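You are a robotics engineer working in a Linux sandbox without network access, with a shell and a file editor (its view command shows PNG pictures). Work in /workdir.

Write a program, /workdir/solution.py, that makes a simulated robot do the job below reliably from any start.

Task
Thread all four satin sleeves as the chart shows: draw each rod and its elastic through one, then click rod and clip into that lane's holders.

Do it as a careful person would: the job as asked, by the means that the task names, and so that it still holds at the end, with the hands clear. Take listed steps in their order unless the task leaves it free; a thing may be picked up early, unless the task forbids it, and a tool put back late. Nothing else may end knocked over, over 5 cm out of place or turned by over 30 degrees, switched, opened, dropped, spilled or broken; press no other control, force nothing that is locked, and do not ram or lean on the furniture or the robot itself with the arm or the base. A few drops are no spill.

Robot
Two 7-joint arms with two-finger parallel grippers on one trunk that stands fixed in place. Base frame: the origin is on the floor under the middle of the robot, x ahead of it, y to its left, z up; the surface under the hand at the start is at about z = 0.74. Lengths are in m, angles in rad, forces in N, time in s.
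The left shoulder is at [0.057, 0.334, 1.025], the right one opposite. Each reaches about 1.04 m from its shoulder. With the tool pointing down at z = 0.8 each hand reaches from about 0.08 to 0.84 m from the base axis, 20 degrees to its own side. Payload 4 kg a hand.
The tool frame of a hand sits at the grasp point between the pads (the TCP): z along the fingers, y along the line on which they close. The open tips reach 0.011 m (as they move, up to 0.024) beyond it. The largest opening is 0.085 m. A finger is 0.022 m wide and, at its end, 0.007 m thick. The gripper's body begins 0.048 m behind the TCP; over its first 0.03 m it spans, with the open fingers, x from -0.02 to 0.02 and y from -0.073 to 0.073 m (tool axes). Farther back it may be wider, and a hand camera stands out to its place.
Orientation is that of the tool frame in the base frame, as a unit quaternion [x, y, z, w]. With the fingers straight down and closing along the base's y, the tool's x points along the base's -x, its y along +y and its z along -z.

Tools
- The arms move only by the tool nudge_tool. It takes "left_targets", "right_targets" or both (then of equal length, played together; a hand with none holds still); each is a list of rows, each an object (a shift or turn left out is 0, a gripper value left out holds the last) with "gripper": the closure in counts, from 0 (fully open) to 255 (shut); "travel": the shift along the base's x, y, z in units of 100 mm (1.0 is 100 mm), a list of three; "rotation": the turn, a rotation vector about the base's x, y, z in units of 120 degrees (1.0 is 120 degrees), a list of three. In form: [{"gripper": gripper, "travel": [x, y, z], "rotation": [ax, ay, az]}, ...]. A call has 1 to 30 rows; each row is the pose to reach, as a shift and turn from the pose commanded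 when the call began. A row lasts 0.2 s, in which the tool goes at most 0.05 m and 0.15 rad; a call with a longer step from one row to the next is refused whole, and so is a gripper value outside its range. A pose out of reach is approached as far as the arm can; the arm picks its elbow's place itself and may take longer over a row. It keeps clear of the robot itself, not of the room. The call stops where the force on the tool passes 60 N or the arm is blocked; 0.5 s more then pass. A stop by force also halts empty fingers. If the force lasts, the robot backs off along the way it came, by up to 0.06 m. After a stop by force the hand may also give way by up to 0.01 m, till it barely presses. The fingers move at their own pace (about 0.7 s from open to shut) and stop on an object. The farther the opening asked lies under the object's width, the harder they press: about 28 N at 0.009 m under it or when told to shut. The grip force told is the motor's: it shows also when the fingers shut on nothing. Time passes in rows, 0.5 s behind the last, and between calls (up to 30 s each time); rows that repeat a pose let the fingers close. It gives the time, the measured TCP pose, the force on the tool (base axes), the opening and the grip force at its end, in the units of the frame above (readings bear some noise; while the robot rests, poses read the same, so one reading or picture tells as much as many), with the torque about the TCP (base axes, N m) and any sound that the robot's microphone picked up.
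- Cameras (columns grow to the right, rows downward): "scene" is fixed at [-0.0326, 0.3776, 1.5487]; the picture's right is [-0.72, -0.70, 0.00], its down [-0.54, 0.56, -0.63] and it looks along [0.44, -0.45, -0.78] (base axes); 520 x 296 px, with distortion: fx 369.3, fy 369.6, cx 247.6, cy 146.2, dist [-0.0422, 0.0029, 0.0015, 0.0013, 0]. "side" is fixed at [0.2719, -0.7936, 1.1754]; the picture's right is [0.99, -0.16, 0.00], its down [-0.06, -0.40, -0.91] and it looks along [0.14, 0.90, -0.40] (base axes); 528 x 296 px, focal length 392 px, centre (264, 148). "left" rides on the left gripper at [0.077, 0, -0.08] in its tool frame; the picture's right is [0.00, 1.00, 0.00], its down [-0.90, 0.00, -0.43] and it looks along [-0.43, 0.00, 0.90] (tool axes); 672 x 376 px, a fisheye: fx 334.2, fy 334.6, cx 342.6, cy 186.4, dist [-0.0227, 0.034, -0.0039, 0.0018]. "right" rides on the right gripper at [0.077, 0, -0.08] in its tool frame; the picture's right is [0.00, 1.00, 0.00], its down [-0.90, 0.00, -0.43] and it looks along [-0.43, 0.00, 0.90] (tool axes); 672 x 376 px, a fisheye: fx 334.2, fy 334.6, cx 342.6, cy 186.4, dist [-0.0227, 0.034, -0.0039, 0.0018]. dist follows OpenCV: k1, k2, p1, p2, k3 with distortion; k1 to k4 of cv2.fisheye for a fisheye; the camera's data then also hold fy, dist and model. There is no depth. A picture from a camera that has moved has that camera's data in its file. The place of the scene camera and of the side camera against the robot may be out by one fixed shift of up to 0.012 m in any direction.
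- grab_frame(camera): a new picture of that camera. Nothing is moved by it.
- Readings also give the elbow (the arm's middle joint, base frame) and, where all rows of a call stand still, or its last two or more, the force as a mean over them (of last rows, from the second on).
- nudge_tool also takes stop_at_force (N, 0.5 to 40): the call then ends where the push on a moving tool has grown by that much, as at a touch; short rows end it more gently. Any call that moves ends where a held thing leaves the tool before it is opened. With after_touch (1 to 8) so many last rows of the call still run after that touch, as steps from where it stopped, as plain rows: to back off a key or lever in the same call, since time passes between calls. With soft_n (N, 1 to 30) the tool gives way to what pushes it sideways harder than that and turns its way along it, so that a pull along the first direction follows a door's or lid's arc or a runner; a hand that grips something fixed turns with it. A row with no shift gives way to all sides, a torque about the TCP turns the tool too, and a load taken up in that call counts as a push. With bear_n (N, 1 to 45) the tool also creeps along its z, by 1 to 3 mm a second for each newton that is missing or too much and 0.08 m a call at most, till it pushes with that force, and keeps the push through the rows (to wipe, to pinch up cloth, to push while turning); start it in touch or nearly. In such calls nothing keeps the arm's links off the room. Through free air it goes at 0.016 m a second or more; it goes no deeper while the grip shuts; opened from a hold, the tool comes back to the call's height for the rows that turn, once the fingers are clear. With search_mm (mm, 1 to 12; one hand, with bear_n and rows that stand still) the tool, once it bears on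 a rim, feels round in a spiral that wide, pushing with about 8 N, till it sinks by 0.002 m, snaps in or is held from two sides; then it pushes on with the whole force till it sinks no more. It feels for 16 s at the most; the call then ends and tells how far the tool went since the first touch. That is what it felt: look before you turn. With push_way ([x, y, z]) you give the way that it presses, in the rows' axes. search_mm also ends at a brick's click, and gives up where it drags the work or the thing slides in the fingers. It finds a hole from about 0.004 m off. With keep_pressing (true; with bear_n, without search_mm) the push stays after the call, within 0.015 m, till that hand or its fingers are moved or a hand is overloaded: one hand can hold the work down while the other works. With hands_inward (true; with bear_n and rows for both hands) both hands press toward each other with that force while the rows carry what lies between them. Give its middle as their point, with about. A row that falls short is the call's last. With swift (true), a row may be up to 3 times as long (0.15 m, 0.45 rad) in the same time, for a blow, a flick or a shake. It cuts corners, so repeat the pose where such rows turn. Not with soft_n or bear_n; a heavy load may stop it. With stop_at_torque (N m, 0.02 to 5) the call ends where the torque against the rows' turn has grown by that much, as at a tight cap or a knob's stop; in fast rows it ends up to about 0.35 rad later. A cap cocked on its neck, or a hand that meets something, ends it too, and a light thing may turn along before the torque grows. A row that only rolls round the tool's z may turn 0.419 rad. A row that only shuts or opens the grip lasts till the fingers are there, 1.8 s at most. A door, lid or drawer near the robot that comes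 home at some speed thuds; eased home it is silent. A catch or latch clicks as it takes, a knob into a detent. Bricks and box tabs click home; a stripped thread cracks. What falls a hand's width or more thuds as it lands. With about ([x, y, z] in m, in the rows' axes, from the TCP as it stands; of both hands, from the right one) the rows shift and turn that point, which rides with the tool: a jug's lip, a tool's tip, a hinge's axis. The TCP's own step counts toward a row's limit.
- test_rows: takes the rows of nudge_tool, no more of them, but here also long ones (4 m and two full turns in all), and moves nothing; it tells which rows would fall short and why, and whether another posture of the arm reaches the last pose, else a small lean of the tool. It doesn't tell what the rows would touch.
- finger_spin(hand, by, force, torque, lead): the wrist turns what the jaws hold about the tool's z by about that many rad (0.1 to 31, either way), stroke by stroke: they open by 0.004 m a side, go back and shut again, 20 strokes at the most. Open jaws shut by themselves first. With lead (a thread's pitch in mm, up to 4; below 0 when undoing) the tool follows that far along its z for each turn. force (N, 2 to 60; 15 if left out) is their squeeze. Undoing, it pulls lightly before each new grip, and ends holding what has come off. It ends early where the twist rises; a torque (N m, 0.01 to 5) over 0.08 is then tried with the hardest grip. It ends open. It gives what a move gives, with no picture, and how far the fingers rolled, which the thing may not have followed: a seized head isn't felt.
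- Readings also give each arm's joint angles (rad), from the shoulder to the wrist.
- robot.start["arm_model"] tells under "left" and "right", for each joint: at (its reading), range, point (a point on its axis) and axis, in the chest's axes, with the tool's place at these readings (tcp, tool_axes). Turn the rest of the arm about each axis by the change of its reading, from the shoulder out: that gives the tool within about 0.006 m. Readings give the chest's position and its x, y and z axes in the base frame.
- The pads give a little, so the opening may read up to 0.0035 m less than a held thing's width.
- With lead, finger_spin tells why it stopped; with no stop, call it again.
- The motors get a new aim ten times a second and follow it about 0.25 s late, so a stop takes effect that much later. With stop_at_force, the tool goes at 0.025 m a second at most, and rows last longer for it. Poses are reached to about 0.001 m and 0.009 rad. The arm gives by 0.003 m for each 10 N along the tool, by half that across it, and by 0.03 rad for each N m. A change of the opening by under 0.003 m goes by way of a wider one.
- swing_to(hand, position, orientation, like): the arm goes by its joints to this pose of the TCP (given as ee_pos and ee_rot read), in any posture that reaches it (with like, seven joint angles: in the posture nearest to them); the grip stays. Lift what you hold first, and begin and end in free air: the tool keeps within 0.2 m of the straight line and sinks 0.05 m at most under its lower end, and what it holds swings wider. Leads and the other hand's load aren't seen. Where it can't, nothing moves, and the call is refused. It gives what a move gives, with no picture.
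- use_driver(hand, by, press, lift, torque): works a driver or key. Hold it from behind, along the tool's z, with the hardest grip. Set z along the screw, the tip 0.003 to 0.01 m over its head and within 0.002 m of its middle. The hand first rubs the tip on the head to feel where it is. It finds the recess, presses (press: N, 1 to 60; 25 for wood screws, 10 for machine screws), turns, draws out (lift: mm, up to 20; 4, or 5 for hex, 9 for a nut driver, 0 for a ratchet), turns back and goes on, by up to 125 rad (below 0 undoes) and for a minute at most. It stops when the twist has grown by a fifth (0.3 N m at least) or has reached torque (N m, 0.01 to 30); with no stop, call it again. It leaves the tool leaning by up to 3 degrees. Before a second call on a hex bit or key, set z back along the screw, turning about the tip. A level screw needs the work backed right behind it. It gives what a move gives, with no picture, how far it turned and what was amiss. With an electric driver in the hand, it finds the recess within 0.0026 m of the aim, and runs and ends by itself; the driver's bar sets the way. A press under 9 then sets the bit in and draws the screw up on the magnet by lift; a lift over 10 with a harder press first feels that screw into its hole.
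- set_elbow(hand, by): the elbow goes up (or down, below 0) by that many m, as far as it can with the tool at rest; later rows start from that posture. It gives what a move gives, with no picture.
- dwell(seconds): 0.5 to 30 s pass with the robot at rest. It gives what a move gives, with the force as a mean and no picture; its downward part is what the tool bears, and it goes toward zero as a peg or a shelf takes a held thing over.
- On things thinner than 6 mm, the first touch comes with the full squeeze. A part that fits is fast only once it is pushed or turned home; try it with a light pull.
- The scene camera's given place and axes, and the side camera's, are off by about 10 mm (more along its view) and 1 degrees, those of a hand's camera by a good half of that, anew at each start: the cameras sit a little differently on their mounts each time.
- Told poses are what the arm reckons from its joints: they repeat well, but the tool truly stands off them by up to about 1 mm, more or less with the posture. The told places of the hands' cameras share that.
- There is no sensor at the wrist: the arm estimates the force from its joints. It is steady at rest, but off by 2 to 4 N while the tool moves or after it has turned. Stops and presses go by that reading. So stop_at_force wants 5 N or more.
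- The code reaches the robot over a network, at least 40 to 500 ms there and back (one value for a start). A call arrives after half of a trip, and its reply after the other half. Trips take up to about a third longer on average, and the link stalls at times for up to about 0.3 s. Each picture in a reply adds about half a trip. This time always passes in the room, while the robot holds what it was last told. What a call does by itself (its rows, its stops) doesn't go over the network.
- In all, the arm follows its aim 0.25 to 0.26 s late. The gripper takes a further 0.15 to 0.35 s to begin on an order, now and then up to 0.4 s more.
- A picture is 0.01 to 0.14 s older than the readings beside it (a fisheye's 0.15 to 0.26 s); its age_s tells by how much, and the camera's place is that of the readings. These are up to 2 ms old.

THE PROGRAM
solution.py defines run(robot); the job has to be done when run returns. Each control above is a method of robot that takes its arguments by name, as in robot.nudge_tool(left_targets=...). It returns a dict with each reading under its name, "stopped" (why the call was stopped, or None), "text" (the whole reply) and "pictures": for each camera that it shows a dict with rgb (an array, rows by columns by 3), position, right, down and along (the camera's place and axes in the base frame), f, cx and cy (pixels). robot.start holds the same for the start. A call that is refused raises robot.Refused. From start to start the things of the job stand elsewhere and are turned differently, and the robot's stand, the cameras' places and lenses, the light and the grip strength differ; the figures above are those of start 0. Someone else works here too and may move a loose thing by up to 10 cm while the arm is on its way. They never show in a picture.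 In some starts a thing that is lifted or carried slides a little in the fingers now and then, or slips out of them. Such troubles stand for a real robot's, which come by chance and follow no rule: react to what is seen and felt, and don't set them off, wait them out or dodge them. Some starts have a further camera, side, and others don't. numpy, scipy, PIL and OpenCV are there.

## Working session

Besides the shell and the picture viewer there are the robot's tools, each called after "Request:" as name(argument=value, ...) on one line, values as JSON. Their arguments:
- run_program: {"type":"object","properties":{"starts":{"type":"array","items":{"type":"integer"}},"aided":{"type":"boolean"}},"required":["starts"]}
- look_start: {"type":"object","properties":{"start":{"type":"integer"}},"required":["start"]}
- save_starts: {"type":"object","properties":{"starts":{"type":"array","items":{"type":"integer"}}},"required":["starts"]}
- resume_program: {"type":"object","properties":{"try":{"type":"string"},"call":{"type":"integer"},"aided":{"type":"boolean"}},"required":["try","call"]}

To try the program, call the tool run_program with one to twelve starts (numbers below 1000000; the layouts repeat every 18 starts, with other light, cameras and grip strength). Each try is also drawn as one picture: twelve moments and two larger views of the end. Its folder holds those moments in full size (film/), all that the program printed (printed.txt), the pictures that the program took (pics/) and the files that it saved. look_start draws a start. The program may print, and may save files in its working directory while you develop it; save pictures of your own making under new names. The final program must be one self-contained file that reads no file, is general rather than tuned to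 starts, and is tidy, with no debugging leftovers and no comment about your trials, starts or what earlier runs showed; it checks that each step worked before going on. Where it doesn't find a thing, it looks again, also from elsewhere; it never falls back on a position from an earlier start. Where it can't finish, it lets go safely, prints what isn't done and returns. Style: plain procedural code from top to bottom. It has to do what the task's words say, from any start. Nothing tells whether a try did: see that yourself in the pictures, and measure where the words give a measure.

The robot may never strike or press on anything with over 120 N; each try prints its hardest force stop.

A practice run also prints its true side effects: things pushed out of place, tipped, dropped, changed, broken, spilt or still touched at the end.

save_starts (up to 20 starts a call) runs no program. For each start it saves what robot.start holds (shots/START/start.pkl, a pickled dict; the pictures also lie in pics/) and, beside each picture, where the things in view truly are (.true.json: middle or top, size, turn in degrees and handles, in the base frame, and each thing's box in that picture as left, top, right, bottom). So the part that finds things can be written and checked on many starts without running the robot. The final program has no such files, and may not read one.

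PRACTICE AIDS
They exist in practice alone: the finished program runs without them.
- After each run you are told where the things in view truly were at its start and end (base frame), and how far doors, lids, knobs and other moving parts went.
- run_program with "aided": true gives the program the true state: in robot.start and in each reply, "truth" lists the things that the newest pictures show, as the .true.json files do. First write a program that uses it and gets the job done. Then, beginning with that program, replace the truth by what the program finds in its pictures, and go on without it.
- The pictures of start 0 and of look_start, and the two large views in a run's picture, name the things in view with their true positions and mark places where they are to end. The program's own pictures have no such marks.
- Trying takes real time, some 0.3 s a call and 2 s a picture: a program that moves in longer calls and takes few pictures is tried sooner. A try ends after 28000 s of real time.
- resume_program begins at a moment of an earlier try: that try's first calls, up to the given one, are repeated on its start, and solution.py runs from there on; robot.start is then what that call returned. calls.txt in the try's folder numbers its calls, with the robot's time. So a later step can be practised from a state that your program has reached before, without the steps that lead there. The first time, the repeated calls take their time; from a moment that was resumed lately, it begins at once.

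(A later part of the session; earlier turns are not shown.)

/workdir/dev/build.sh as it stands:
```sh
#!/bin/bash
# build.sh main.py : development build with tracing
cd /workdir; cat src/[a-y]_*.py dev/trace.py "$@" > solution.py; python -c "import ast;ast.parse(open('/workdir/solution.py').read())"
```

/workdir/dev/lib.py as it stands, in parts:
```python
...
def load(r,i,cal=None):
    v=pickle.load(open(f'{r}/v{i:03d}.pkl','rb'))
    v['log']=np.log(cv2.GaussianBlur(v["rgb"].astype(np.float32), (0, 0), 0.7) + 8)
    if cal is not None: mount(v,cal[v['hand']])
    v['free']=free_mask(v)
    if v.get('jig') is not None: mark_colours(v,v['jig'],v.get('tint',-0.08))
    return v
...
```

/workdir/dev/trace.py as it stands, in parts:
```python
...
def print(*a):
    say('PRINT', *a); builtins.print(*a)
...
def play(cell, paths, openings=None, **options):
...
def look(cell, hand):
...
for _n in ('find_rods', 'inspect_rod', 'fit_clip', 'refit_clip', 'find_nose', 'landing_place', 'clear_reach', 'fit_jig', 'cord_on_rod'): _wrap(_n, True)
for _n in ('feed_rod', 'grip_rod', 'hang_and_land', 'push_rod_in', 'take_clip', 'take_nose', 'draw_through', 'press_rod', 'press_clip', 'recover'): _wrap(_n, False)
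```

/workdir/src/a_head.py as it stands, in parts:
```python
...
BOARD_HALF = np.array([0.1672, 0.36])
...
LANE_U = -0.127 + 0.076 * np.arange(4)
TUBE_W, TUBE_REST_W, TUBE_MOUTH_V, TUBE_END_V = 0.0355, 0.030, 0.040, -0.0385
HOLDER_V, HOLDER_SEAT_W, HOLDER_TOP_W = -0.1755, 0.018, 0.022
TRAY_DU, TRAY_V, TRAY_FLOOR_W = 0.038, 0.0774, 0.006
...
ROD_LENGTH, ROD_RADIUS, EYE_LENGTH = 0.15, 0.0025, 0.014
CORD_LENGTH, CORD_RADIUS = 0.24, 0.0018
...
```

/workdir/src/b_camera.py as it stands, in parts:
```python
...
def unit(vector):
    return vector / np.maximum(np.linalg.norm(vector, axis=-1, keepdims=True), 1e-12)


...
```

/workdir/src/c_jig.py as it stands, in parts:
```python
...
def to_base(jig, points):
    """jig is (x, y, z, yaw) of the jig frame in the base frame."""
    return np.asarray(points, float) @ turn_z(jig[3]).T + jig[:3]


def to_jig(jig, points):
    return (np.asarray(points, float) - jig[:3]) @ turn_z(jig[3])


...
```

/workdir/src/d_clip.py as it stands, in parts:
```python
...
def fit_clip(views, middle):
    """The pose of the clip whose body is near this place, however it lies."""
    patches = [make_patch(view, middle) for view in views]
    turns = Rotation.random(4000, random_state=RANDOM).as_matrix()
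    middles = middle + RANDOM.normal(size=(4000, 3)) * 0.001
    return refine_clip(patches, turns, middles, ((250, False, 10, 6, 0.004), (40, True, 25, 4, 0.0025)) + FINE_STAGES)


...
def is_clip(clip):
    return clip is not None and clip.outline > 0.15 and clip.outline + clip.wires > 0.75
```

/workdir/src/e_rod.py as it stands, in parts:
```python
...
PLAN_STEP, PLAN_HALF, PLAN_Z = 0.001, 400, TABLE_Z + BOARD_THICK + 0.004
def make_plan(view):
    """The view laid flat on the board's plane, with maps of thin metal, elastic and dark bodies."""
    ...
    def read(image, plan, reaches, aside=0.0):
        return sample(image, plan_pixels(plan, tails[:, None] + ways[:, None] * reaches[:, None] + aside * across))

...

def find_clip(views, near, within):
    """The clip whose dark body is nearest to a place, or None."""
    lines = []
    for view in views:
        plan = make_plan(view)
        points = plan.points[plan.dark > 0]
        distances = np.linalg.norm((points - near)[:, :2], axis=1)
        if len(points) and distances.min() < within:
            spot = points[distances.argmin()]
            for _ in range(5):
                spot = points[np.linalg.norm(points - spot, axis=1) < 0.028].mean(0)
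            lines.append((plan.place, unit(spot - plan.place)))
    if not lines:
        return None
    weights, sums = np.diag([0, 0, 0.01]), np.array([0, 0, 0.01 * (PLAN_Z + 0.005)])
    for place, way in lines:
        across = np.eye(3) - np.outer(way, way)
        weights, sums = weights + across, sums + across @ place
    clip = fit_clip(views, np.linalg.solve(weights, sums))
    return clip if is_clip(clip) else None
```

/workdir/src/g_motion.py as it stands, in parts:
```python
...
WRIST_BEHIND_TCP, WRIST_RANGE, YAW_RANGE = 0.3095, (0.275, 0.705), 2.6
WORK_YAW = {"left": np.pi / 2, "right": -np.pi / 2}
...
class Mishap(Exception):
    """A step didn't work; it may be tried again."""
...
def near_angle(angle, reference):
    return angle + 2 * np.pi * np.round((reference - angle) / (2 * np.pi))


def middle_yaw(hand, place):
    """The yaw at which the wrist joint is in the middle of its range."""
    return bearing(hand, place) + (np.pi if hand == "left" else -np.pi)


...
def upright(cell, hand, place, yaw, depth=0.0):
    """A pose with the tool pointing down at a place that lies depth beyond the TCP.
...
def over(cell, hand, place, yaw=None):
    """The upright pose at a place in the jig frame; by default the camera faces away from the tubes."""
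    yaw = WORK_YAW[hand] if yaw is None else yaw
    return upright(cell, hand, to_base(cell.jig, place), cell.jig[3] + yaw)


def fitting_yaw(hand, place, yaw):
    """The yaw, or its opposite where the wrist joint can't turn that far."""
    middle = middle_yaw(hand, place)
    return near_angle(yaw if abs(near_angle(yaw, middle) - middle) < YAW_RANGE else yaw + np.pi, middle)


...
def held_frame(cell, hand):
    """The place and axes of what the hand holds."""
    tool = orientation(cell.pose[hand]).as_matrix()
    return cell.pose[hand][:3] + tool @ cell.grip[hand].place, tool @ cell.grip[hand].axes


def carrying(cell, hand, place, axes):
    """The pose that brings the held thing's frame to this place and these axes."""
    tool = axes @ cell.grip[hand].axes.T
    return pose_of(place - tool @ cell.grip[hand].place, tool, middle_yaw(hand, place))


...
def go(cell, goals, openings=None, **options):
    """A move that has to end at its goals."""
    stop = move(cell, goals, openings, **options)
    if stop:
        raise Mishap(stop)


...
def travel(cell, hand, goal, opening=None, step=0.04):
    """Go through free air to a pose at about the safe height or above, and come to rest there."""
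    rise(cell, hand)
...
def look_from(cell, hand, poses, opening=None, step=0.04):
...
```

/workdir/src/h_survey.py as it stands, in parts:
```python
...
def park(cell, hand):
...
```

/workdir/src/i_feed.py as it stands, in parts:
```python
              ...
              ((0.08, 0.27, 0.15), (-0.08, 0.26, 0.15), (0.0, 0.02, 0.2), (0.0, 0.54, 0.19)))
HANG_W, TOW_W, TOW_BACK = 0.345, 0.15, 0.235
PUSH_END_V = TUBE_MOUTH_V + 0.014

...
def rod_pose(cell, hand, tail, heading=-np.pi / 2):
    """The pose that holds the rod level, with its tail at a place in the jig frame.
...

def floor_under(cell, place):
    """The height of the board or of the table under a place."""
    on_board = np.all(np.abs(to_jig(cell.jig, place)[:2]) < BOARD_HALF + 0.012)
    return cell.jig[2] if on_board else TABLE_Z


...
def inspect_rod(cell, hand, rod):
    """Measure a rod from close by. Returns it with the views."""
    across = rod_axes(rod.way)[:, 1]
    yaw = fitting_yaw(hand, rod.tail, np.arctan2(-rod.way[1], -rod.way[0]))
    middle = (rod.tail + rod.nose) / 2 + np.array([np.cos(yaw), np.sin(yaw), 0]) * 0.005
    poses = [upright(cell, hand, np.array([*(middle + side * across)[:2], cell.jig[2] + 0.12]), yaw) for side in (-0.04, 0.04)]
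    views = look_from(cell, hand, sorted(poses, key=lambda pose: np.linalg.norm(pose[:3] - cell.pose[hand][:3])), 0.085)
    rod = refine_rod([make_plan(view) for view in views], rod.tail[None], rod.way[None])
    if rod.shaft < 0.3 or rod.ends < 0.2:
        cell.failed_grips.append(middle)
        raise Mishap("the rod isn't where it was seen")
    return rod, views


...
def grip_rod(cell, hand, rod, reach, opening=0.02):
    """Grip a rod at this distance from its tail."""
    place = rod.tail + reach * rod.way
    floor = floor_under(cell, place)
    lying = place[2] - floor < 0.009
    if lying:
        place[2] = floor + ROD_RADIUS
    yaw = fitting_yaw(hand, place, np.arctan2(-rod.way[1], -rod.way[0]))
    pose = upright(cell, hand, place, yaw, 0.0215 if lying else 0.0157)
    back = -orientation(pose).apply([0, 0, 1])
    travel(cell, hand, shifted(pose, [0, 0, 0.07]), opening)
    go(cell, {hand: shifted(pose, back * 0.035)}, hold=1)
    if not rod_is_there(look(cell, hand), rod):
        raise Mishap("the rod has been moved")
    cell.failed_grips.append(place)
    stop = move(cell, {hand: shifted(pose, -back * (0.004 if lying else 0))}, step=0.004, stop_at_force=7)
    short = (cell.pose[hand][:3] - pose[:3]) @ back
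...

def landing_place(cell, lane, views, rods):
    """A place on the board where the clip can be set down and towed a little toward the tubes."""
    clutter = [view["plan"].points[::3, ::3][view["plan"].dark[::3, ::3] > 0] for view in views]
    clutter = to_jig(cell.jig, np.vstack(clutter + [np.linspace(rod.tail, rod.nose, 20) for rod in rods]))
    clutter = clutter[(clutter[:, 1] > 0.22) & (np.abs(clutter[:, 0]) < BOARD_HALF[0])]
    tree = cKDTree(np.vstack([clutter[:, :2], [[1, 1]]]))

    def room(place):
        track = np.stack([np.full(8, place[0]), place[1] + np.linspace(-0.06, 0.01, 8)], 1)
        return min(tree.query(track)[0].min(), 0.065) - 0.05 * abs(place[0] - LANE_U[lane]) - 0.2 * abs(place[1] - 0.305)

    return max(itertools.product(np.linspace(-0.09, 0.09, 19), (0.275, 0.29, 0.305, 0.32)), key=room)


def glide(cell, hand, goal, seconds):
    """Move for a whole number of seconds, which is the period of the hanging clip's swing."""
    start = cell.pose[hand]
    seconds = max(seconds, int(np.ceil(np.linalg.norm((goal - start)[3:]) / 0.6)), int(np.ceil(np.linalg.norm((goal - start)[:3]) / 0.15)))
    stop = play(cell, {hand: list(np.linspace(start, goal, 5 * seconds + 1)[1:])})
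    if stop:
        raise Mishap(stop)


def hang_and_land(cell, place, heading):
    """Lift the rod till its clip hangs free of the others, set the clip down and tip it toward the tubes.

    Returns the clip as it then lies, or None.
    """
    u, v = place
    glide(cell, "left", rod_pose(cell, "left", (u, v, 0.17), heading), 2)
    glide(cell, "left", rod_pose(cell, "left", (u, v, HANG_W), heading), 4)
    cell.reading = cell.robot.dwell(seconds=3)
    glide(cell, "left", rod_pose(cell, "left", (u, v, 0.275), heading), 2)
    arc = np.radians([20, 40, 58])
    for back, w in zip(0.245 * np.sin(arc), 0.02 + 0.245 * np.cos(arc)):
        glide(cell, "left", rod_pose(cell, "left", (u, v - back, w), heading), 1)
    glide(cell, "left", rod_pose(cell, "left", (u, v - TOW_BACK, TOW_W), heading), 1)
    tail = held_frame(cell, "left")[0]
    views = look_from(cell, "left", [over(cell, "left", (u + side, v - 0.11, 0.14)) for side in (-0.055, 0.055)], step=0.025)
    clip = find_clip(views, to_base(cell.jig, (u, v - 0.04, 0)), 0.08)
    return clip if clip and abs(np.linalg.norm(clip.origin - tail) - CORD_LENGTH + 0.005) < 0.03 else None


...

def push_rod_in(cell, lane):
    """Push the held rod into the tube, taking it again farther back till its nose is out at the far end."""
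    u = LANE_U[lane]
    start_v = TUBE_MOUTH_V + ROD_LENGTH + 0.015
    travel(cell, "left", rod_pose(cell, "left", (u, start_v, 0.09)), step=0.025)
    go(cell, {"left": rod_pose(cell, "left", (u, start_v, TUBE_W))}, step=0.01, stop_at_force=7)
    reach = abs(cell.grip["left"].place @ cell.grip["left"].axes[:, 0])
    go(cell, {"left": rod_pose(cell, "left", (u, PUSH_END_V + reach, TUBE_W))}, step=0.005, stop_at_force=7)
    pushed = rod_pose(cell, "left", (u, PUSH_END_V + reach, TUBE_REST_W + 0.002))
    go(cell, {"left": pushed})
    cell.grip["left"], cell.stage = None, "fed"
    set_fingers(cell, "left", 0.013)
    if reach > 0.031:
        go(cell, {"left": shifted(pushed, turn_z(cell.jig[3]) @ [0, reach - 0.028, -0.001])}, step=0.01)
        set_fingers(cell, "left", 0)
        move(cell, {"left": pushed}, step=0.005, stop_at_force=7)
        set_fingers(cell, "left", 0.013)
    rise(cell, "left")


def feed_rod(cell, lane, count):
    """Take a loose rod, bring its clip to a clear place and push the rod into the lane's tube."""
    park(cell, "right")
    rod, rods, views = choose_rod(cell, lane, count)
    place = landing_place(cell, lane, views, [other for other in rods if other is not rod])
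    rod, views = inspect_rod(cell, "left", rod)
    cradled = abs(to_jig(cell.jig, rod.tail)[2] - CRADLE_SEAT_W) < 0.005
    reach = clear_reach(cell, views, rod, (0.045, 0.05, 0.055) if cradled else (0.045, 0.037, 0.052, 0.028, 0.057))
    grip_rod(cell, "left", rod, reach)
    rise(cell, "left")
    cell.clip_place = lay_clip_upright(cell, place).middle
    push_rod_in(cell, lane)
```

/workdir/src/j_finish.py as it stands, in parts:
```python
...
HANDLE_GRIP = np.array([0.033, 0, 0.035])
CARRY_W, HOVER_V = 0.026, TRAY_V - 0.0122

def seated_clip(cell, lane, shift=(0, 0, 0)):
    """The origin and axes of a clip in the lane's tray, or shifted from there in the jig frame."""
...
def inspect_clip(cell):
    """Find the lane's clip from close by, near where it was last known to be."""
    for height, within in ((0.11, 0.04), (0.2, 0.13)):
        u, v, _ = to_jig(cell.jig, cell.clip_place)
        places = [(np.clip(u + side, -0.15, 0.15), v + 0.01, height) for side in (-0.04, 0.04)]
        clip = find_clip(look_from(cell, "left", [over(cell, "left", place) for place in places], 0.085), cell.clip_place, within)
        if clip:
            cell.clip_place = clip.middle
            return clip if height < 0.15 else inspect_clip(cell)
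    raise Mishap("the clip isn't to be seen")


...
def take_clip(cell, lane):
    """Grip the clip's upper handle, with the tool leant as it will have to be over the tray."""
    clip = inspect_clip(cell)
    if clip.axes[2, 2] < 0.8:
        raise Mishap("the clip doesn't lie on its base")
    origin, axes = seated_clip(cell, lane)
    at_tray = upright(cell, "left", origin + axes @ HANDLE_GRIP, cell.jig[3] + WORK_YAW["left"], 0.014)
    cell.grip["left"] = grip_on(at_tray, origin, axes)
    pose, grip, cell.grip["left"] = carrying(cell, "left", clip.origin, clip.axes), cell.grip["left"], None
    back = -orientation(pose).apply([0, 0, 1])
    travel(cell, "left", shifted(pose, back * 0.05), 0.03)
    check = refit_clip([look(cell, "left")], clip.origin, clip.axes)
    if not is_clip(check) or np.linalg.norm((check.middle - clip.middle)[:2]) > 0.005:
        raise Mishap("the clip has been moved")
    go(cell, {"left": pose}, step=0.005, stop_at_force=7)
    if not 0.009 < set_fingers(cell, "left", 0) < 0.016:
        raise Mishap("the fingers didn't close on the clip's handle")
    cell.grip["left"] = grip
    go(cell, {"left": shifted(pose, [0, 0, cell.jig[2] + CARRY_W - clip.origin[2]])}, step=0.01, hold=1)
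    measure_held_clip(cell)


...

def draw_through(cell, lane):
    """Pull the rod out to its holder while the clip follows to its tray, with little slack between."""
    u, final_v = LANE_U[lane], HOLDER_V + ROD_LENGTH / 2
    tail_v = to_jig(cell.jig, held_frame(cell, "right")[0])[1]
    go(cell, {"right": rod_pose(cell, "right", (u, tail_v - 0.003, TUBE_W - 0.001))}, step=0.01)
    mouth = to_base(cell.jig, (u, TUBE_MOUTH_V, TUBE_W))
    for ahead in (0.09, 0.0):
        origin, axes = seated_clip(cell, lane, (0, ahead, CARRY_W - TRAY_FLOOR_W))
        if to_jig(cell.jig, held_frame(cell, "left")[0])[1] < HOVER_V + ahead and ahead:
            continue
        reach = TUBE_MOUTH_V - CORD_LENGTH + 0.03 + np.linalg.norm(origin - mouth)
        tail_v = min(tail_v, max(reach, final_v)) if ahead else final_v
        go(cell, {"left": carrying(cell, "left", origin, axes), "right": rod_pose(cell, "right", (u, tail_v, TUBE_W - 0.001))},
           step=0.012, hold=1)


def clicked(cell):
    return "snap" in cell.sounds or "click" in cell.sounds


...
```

```bash
cd /workdir; python - <<'E'
import pickle
S=pickle.load(open('shots/0/start.pkl','rb')); print(S['arm_model']['left']['range'])
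s=open('src/e_rod.py').read()
a=s.index("def find_clip(")
s=s[:a]+'''def dark_points(view, jig):
    """The places in the plan that show a dark body, but for the chart's foot."""
    plan = make_plan(view)
    points = plan.points[plan.dark > 0]
    u, v, _ = to_jig(jig, points).T
    return points[(u < BOARD_HALF[0] - 0.004) | (v > 0.3)]


def find_clip(views, jig, near, within):
    """The clip whose dark body is nearest to a place, or None."""
    spots = [dark_points(view, jig) for view in views]
    for _ in range(3):
        weights, sums = np.diag([0, 0, 0.01]), np.array([0, 0, 0.01 * near[2]])
        for number, (view, points) in enumerate(zip(views, spots)):
            place = view["place"]
            distances = np.linalg.norm(points - place - (near - place) * (place[2] - PLAN_Z) / (place[2] - near[2]), axis=1)
            if len(points) and distances.min() < within:
                spot = points[distances.argmin()]
                for _ in range(5):
                    spot = points[np.linalg.norm(points - spot, axis=1) < 0.03].mean(0)
                spots[number] = points[np.linalg.norm(points - spot, axis=1) > 0.03]
                across = np.eye(3) - np.outer(unit(spot - place), unit(spot - place))
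                weights, sums = weights + across, sums + across @ place
        if not weights[0, 0]:
            break
        clip = fit_clip(views, np.linalg.solve(weights, sums))
        if is_clip(clip):
            return clip
    return None
'''
open('src/e_rod.py','w').write(s)

s=open('src/i_feed.py').read()
s=s.replace("HANG_W, TOW_W, TOW_BACK = 0.345, 0.15, 0.235\n","HANG_W, TOUCH_W = 0.345, 0.288       # heights of the rod's tail at which its clip hangs clear and touches down\n")
s=s.replace("""    yaw = fitting_yaw(hand, rod.tail, np.arctan2(-rod.way[1], -rod.way[0]))
    middle""","""    yaw = yaw_along(hand, rod)
    middle""")
s=s.replace("""    yaw = fitting_yaw(hand, place, np.arctan2(-rod.way[1], -rod.way[0]))
    pose = upright(cell, hand, place, yaw, 0.0215""","""    pose = upright(cell, hand, place, yaw_along(hand, rod), 0.0215""")
s=s.replace("def floor_under(",'''def yaw_along(hand, rod):
    """The yaw at which the fingers close across a rod, with the camera toward the rod's longer part if it can be."""
    way = -rod.way if hand == "left" else rod.way
    return fitting_yaw(hand, rod.tail, np.arctan2(way[1], way[0]))


def floor_under(''')
a=s.index("def landing_place("); b=s.index("def glide(")
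s=s[:a]+'''def map_clutter(cell, views, rods):
    """The clips and loose rods on the open part of the board, as a tree of places in the jig frame."""
    points = [dark_points(view, cell.jig)[::9] for view in views] + [np.linspace(rod.tail, rod.nose, 20) for rod in rods]
    points = to_jig(cell.jig, np.vstack(points))[:, :2]
    return cKDTree(np.vstack([points[(points[:, 1] > 0.22) & (np.abs(points[:, 0]) < BOARD_HALF[0])], [[1, 1]]]))


def landing_place(clutter, lane, heading):
    """A place where the clip can be set down and tipped toward the tubes, with room for the rod above."""
    def room(place):
        track = np.stack([np.full(8, place[0]), place[1] + np.linspace(-0.06, 0.015, 8)], 1)
        nose_u = place[0] + ROD_LENGTH * np.cos(heading)
        return (min(clutter.query(track)[0].min(), 0.06) - 0.05 * abs(place[0] - LANE_U[lane]) - 0.3 * abs(place[1] - 0.315)
                - 3 * max(0, nose_u - 0.18, -0.19 - nose_u))

    return max(itertools.product(np.linspace(-0.09, 0.09, 19), (0.285, 0.3, 0.315)), key=room)


'''+s[b:]
a=s.index("def hang_and_land("); b=s.index("def push_rod_in(")
s=s[:a]+'''def reachable_heading(cell, place, heading):
    """The heading of the held rod nearest to this one that the wrist joint allows."""
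    for change in sorted(np.linspace(-1, 1, 21), key=abs):
        pose = rod_pose(cell, "left", (*place, HANG_W), heading + change)
        if abs(pose[3] - middle_yaw("left", pose)) < YAW_RANGE:
            return heading + change
    return heading


def hang_clip(cell, lane, clutter, heading):
    """Hang the clip from the held rod, free of the others, and stand it down with its base facing the tubes.

    The clip turns with the rod; the right hand's camera watches it. Returns the place and the rod's heading.
    """
    place = landing_place(clutter, lane, heading)
    glide(cell, "left", rod_pose(cell, "left", (*place, 0.17), heading), 2)
    glide(cell, "left", rod_pose(cell, "left", (*place, HANG_W), heading), 4)
    for attempt in range(5):
        watch = to_base(cell.jig, (np.clip(place[0] + 0.03 * (-1) ** attempt, -0.04, 0.06), place[1] - 0.15, 0.1))
        travel(cell, "right", np.array([*watch, cell.jig[3] + WORK_YAW["right"], 0.75, 0]))
        glide(cell, "left", rod_pose(cell, "left", (*place, TOUCH_W), heading), 2)
        cell.reading = cell.robot.dwell(seconds=1)
        clip = find_clip([look(cell, "right")], cell.jig, to_base(cell.jig, (*place, 0.035)), 0.05)
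        if clip and clip.axes[2, 0] < -0.8:
            error = near_angle(cell.jig[3] + np.pi / 2 - np.arctan2(clip.axes[1, 2], clip.axes[0, 2]), 0)
            turned = reachable_heading(cell, place, heading + error)
            astray = np.linalg.norm(to_jig(cell.jig, clip.origin)[:2] - place)
            if (abs(near_angle(turned - heading, 0)) < 0.25 and astray < 0.025) or attempt == 4:
                break
        else:
            turned = reachable_heading(cell, place, heading + 0.6)
        glide(cell, "left", rod_pose(cell, "left", (*place, TOUCH_W + 0.025), heading), 1)
        moved = landing_place(clutter, lane, turned)
        if moved != place:
            glide(cell, "left", rod_pose(cell, "left", (*place, HANG_W), heading), 1)
        height = HANG_W if moved != place else TOUCH_W + 0.025
        place, heading = moved, turned
        glide(cell, "left", rod_pose(cell, "left", (*place, height), heading), 3)
        cell.reading = cell.robot.dwell(seconds=1.5)
    park(cell, "right")
    return place, heading


def tip_clip(cell, place, heading):
    """Pull the standing clip over toward the tubes. Returns it as it then lies, or None."""
    u, v = place
    arc = [(0.237 * np.sin(angle), TOUCH_W - 0.239 + 0.237 * np.cos(angle)) for angle in np.radians(np.linspace(5, 45, 8))]
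    steps = arc + list(np.linspace(arc[-1], (0.245, 0.13), 5)[1:])
    stop = play(cell, {"left": [rod_pose(cell, "left", (u, v - back, w), heading) for back, w in steps]})
    if stop:
        raise Mishap(stop)
    tail = held_frame(cell, "left")[0]
    views = look_from(cell, "left", [over(cell, "left", (u + side, v - 0.11, 0.14)) for side in (-0.055, 0.055)], step=0.025)
    clip = find_clip(views, cell.jig, to_base(cell.jig, (u, v - 0.05, 0.01)), 0.07)
    return clip if clip and CORD_LENGTH - 0.06 < np.linalg.norm(clip.origin - tail) < CORD_LENGTH + 0.015 else None


def lay_clip_upright(cell, lane, clutter):
    """Get the held rod's clip to lie on its base in a clear place, with the mouth toward the tubes."""
    heading = -np.pi / 2
    for _ in range(4):
        place, heading = hang_clip(cell, lane, clutter, heading)
        clip = tip_clip(cell, place, heading)
        if clip and clip.axes[2, 2] > 0.85:
            return clip
    raise Mishap("the clip won't lie on its base")


'''+s[b:]
s=s.replace("    place = landing_place(cell, lane, views, [other for other in rods if other is not rod])\n","    clutter = map_clutter(cell, views, [other for other in rods if other is not rod])\n")
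s=s.replace("lay_clip_upright(cell, place).middle","lay_clip_upright(cell, lane, clutter).middle")
open('src/i_feed.py','w').write(s)

s=open('src/j_finish.py').read()
s=s.replace("find_clip(look_from(cell, \"left\", [over(cell, \"left\", place) for place in places], 0.085), cell.clip_place, within)",
 "find_clip(look_from(cell, \"left\", [over(cell, \"left\", place) for place in places], 0.085), cell.jig,\n                         to_base(cell.jig, (u, v, 0.01)), within)")
s=s.replace("CARRY_W, HOVER_V = 0.026, TRAY_V - 0.0122","LIFT_W, CARRY_W, HOVER_V = 0.045, 0.026, TRAY_V - 0.0122")
s=s.replace("cell.jig[2] + CARRY_W - clip.origin[2]","cell.jig[2] + LIFT_W - clip.origin[2]")
a=s.index("def draw_through("); b=s.index("def clicked(")
s=s[:a]+'''def draw_through(cell, lane):
    """Pull the rod out to its holder while the clip follows to its tray, with the elastic kept off the board."""
    u, final_v = LANE_U[lane], HOLDER_V + ROD_LENGTH / 2
    mouth = to_base(cell.jig, (u, TUBE_MOUTH_V, TUBE_W))
    tail_v = to_jig(cell.jig, held_frame(cell, "right")[0])[1]
    go(cell, {"right": rod_pose(cell, "right", (u, tail_v, TUBE_W - 0.001))}, step=0.01)
    origin = held_frame(cell, "left")[0]
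    stations = [(origin, seated_clip(cell, lane)[1])]
    if to_jig(cell.jig, origin)[1] > HOVER_V + 0.08:
        stations.append(seated_clip(cell, lane, (0, 0.08, LIFT_W - 0.008 - TRAY_FLOOR_W)))
    for origin, axes in stations + [seated_clip(cell, lane, (0, 0, CARRY_W - TRAY_FLOOR_W))]:
        taut_v = TUBE_MOUTH_V - CORD_LENGTH + np.linalg.norm(origin - mouth)
        tail_v = max(min(tail_v, taut_v + 0.012), final_v)
        go(cell, {"left": carrying(cell, "left", origin, axes), "right": rod_pose(cell, "right", (u, tail_v, TUBE_W - 0.001))},
           step=0.012, hold=1)


'''+s[b:]
open('src/j_finish.py','w').write(s)
s=open('dev/trace.py').read()
s=s.replace("'hang_and_land'","'hang_clip', 'tip_clip'")
open('dev/trace.py','w').write(s)
E
cat > dev/lg.sh <<'E'
#!/bin/bash
# lg.sh run [start] : condensed log
for f in /workdir/runs/$1_start${2:-*}/log.txt; do echo "== $f"; grep -v '^   \. [0-9]' $f | grep -v '\. view\|cord_on_rod\|find_rods\|clear_reach\|landing_place' | cut -c1-${W:-150}; done
E
chmod +x dev/lg.sh; dev/build.sh
```

```text
[[-3.05433, 3.05433], [-2.19911, 2.19911], [-3.05433, 3.05433], [0.03491, 2.53073], [-3.05433, 3.05433], [-2.04204, 2.04204], [-3.05433, 3.05433]]
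```

Request:
run_program(starts=[0], aided=true)

```text
start 0: the program ran to its end; ended at 233 s after 141 calls; force stops 0; side effects: none; picture: runs/017_start0/film.png
truly, at the start (base frame, m): elastic cord middle [0.305, 0.106, 0.755]; stop clip middle [0.298, 0.175, 0.771], turned -90.0 degrees; jig rod middle [0.292, -0.011, 0.766], turned -90.0 degrees; elastic cord middle [0.361, 0.16, 0.753]; stop clip middle [0.412, 0.257, 0.759], turned -169.0 degrees; jig rod middle [0.368, -0.011, 0.766], turned -90.0 degrees; elastic cord middle [0.361, 0.141, 0.757]; stop clip middle [0.295, 0.238, 0.765], turned -129.0 degrees; jig rod middle [0.444, -0.009, 0.767], turned -90.0 degrees; elastic cord middle [0.581, 0.102, 0.754]; stop clip middle [0.605, 0.121, 0.766], turned -1.0 degrees; jig rod middle [0.52, -0.011, 0.766], turned -90.0 degrees; threading jig middle [0.419, -0.146, 0.773], turned -90.0 degrees; threading chart middle [0.647, -0.13, 0.886], turned -90.0 degrees
truly, at the end (base frame, m): elastic cord middle [0.305, 0.106, 0.755]; stop clip middle [0.298, 0.175, 0.771], turned -90.0 degrees; jig rod middle [0.292, -0.011, 0.766], turned -90.0 degrees; elastic cord middle [0.361, 0.16, 0.753]; stop clip middle [0.412, 0.257, 0.759], turned -169.0 degrees; jig rod middle [0.368, -0.011, 0.766], turned -90.0 degrees; elastic cord middle [0.361, 0.141, 0.757]; stop clip middle [0.295, 0.238, 0.765], turned -130.0 degrees; jig rod middle [0.444, -0.009, 0.766], turned -90.0 degrees; elastic cord middle [0.505, 0.048, 0.774]; stop clip middle [0.484, 0.145, 0.77], turned -96.0 degrees; jig rod middle [0.52, -0.138, 0.782], turned -90.0 degrees; threading jig middle [0.419, -0.146, 0.773], turned -90.0 degrees; threading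 chart middle [0.647, -0.13, 0.886], turned -90.0 degrees
white lane: the clip doesn't lie on its base
white lane: the clip doesn't lie on its base
white lane: the clip doesn't lie on its base
white lane: the clip doesn't lie on its base
white lane: the clip doesn't lie on its base
white lane: the clip doesn't lie on its base
white lane: the clip doesn't lie on its base
white lane: the clip doesn't lie on its base
not done: white lane
```

```bash
cd /workdir; dev/lg.sh 017 | head -120
```

```text
== /workdir/runs/017_start0/log.txt
  = fit_jig [[423.5, -141.5, 752.0, 6.5], 0.9269]
  = fit_jig [[419.0, -145.1, 752.0, 0.0], 0.9332]
> feed_rod 3 4
  = fit_jig [[418.8, -144.9, 752.1, 0.3], 0.9162]
  = inspect_rod [rod [100.4, 209.7, 14.8]>[100.1, 59.7, 14.7] 0.71 0.60 err [-1.0, 0.9, 0.8] yaw -0.1, []]
> grip_rod 0.045
> hang_clip 3 -1.5708
  = fit_clip clip [66.8, 335.4, 21.1] yaw 116 tilt 33 sc 0.27 0.28 err [-1.1, -25.9, 21.1] true 165.0 99
  = fit_clip clip [36.7, 309.8, 41.9] yaw -169 tilt 103 sc 0.65 0.07 err [-2.0, 6.0, -8.2] true -170.0 104
  = fit_clip clip [66.3, 318.6, 45.4] yaw -111 tilt 101 sc 0.76 0.42 err [0.8, 3.4, -5.2] true -104.0 101
> tip_clip [0.07, 0.315] 0.8292
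  = fit_clip clip [63.9, 288.5, 24.9] yaw -97 tilt 7 sc 0.71 0.29 err [1.4, 21.3, 29.5] true -96.0 108
> push_rod_in 3
> take_clip 3
  = fit_clip clip [65.7, 301.2, 47.5] yaw -99 tilt 108 sc 0.79 0.09 err [-0.6, 1.0, -0.8] true -96.0 108
PRINT white lane: the clip doesn't lie on its base
> recover
> take_clip 3
  = fit_clip clip [65.8, 301.1, 47.6] yaw -99 tilt 109 sc 0.80 0.12 err [-0.4, 1.2, -0.8] true -96.0 108
PRINT white lane: the clip doesn't lie on its base
> recover
> take_clip 3
  = fit_clip clip [65.8, 300.6, 48.4] yaw -102 tilt 109 sc 0.80 0.11 err [0.1, 0.8, -0.0] true -96.0 108
PRINT white lane: the clip doesn't lie on its base
> recover
> take_clip 3
  = fit_clip clip [65.6, 300.8, 48.2] yaw -100 tilt 109 sc 0.80 0.10 err [-0.4, 1.0, -0.2] true -96.0 108
PRINT white lane: the clip doesn't lie on its base
> recover
> take_clip 3
  = fit_clip clip [65.9, 301.3, 47.4] yaw -99 tilt 109 sc 0.80 0.11 err [-0.3, 1.1, -0.9] true -96.0 108
PRINT white lane: the clip doesn't lie on its base
> recover
> take_clip 3
  = fit_clip clip [66.2, 301.4, 47.5] yaw -99 tilt 108 sc 0.81 0.13 err [-0.1, 1.2, -0.8] true -96.0 108
PRINT white lane: the clip doesn't lie on its base
> recover
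> take_clip 3
  = fit_clip clip [65.8, 301.6, 47.1] yaw -100 tilt 109 sc 0.80 0.13 err [-0.2, 1.5, -1.3] true -96.0 108
PRINT white lane: the clip doesn't lie on its base
> recover
> take_clip 3
  = fit_clip clip [65.6, 301.2, 47.6] yaw -102 tilt 109 sc 0.80 0.11 err [-0.2, 1.3, -0.8] true -96.0 108
PRINT white lane: the clip doesn't lie on its base
> recover
PRINT not done: white lane
```

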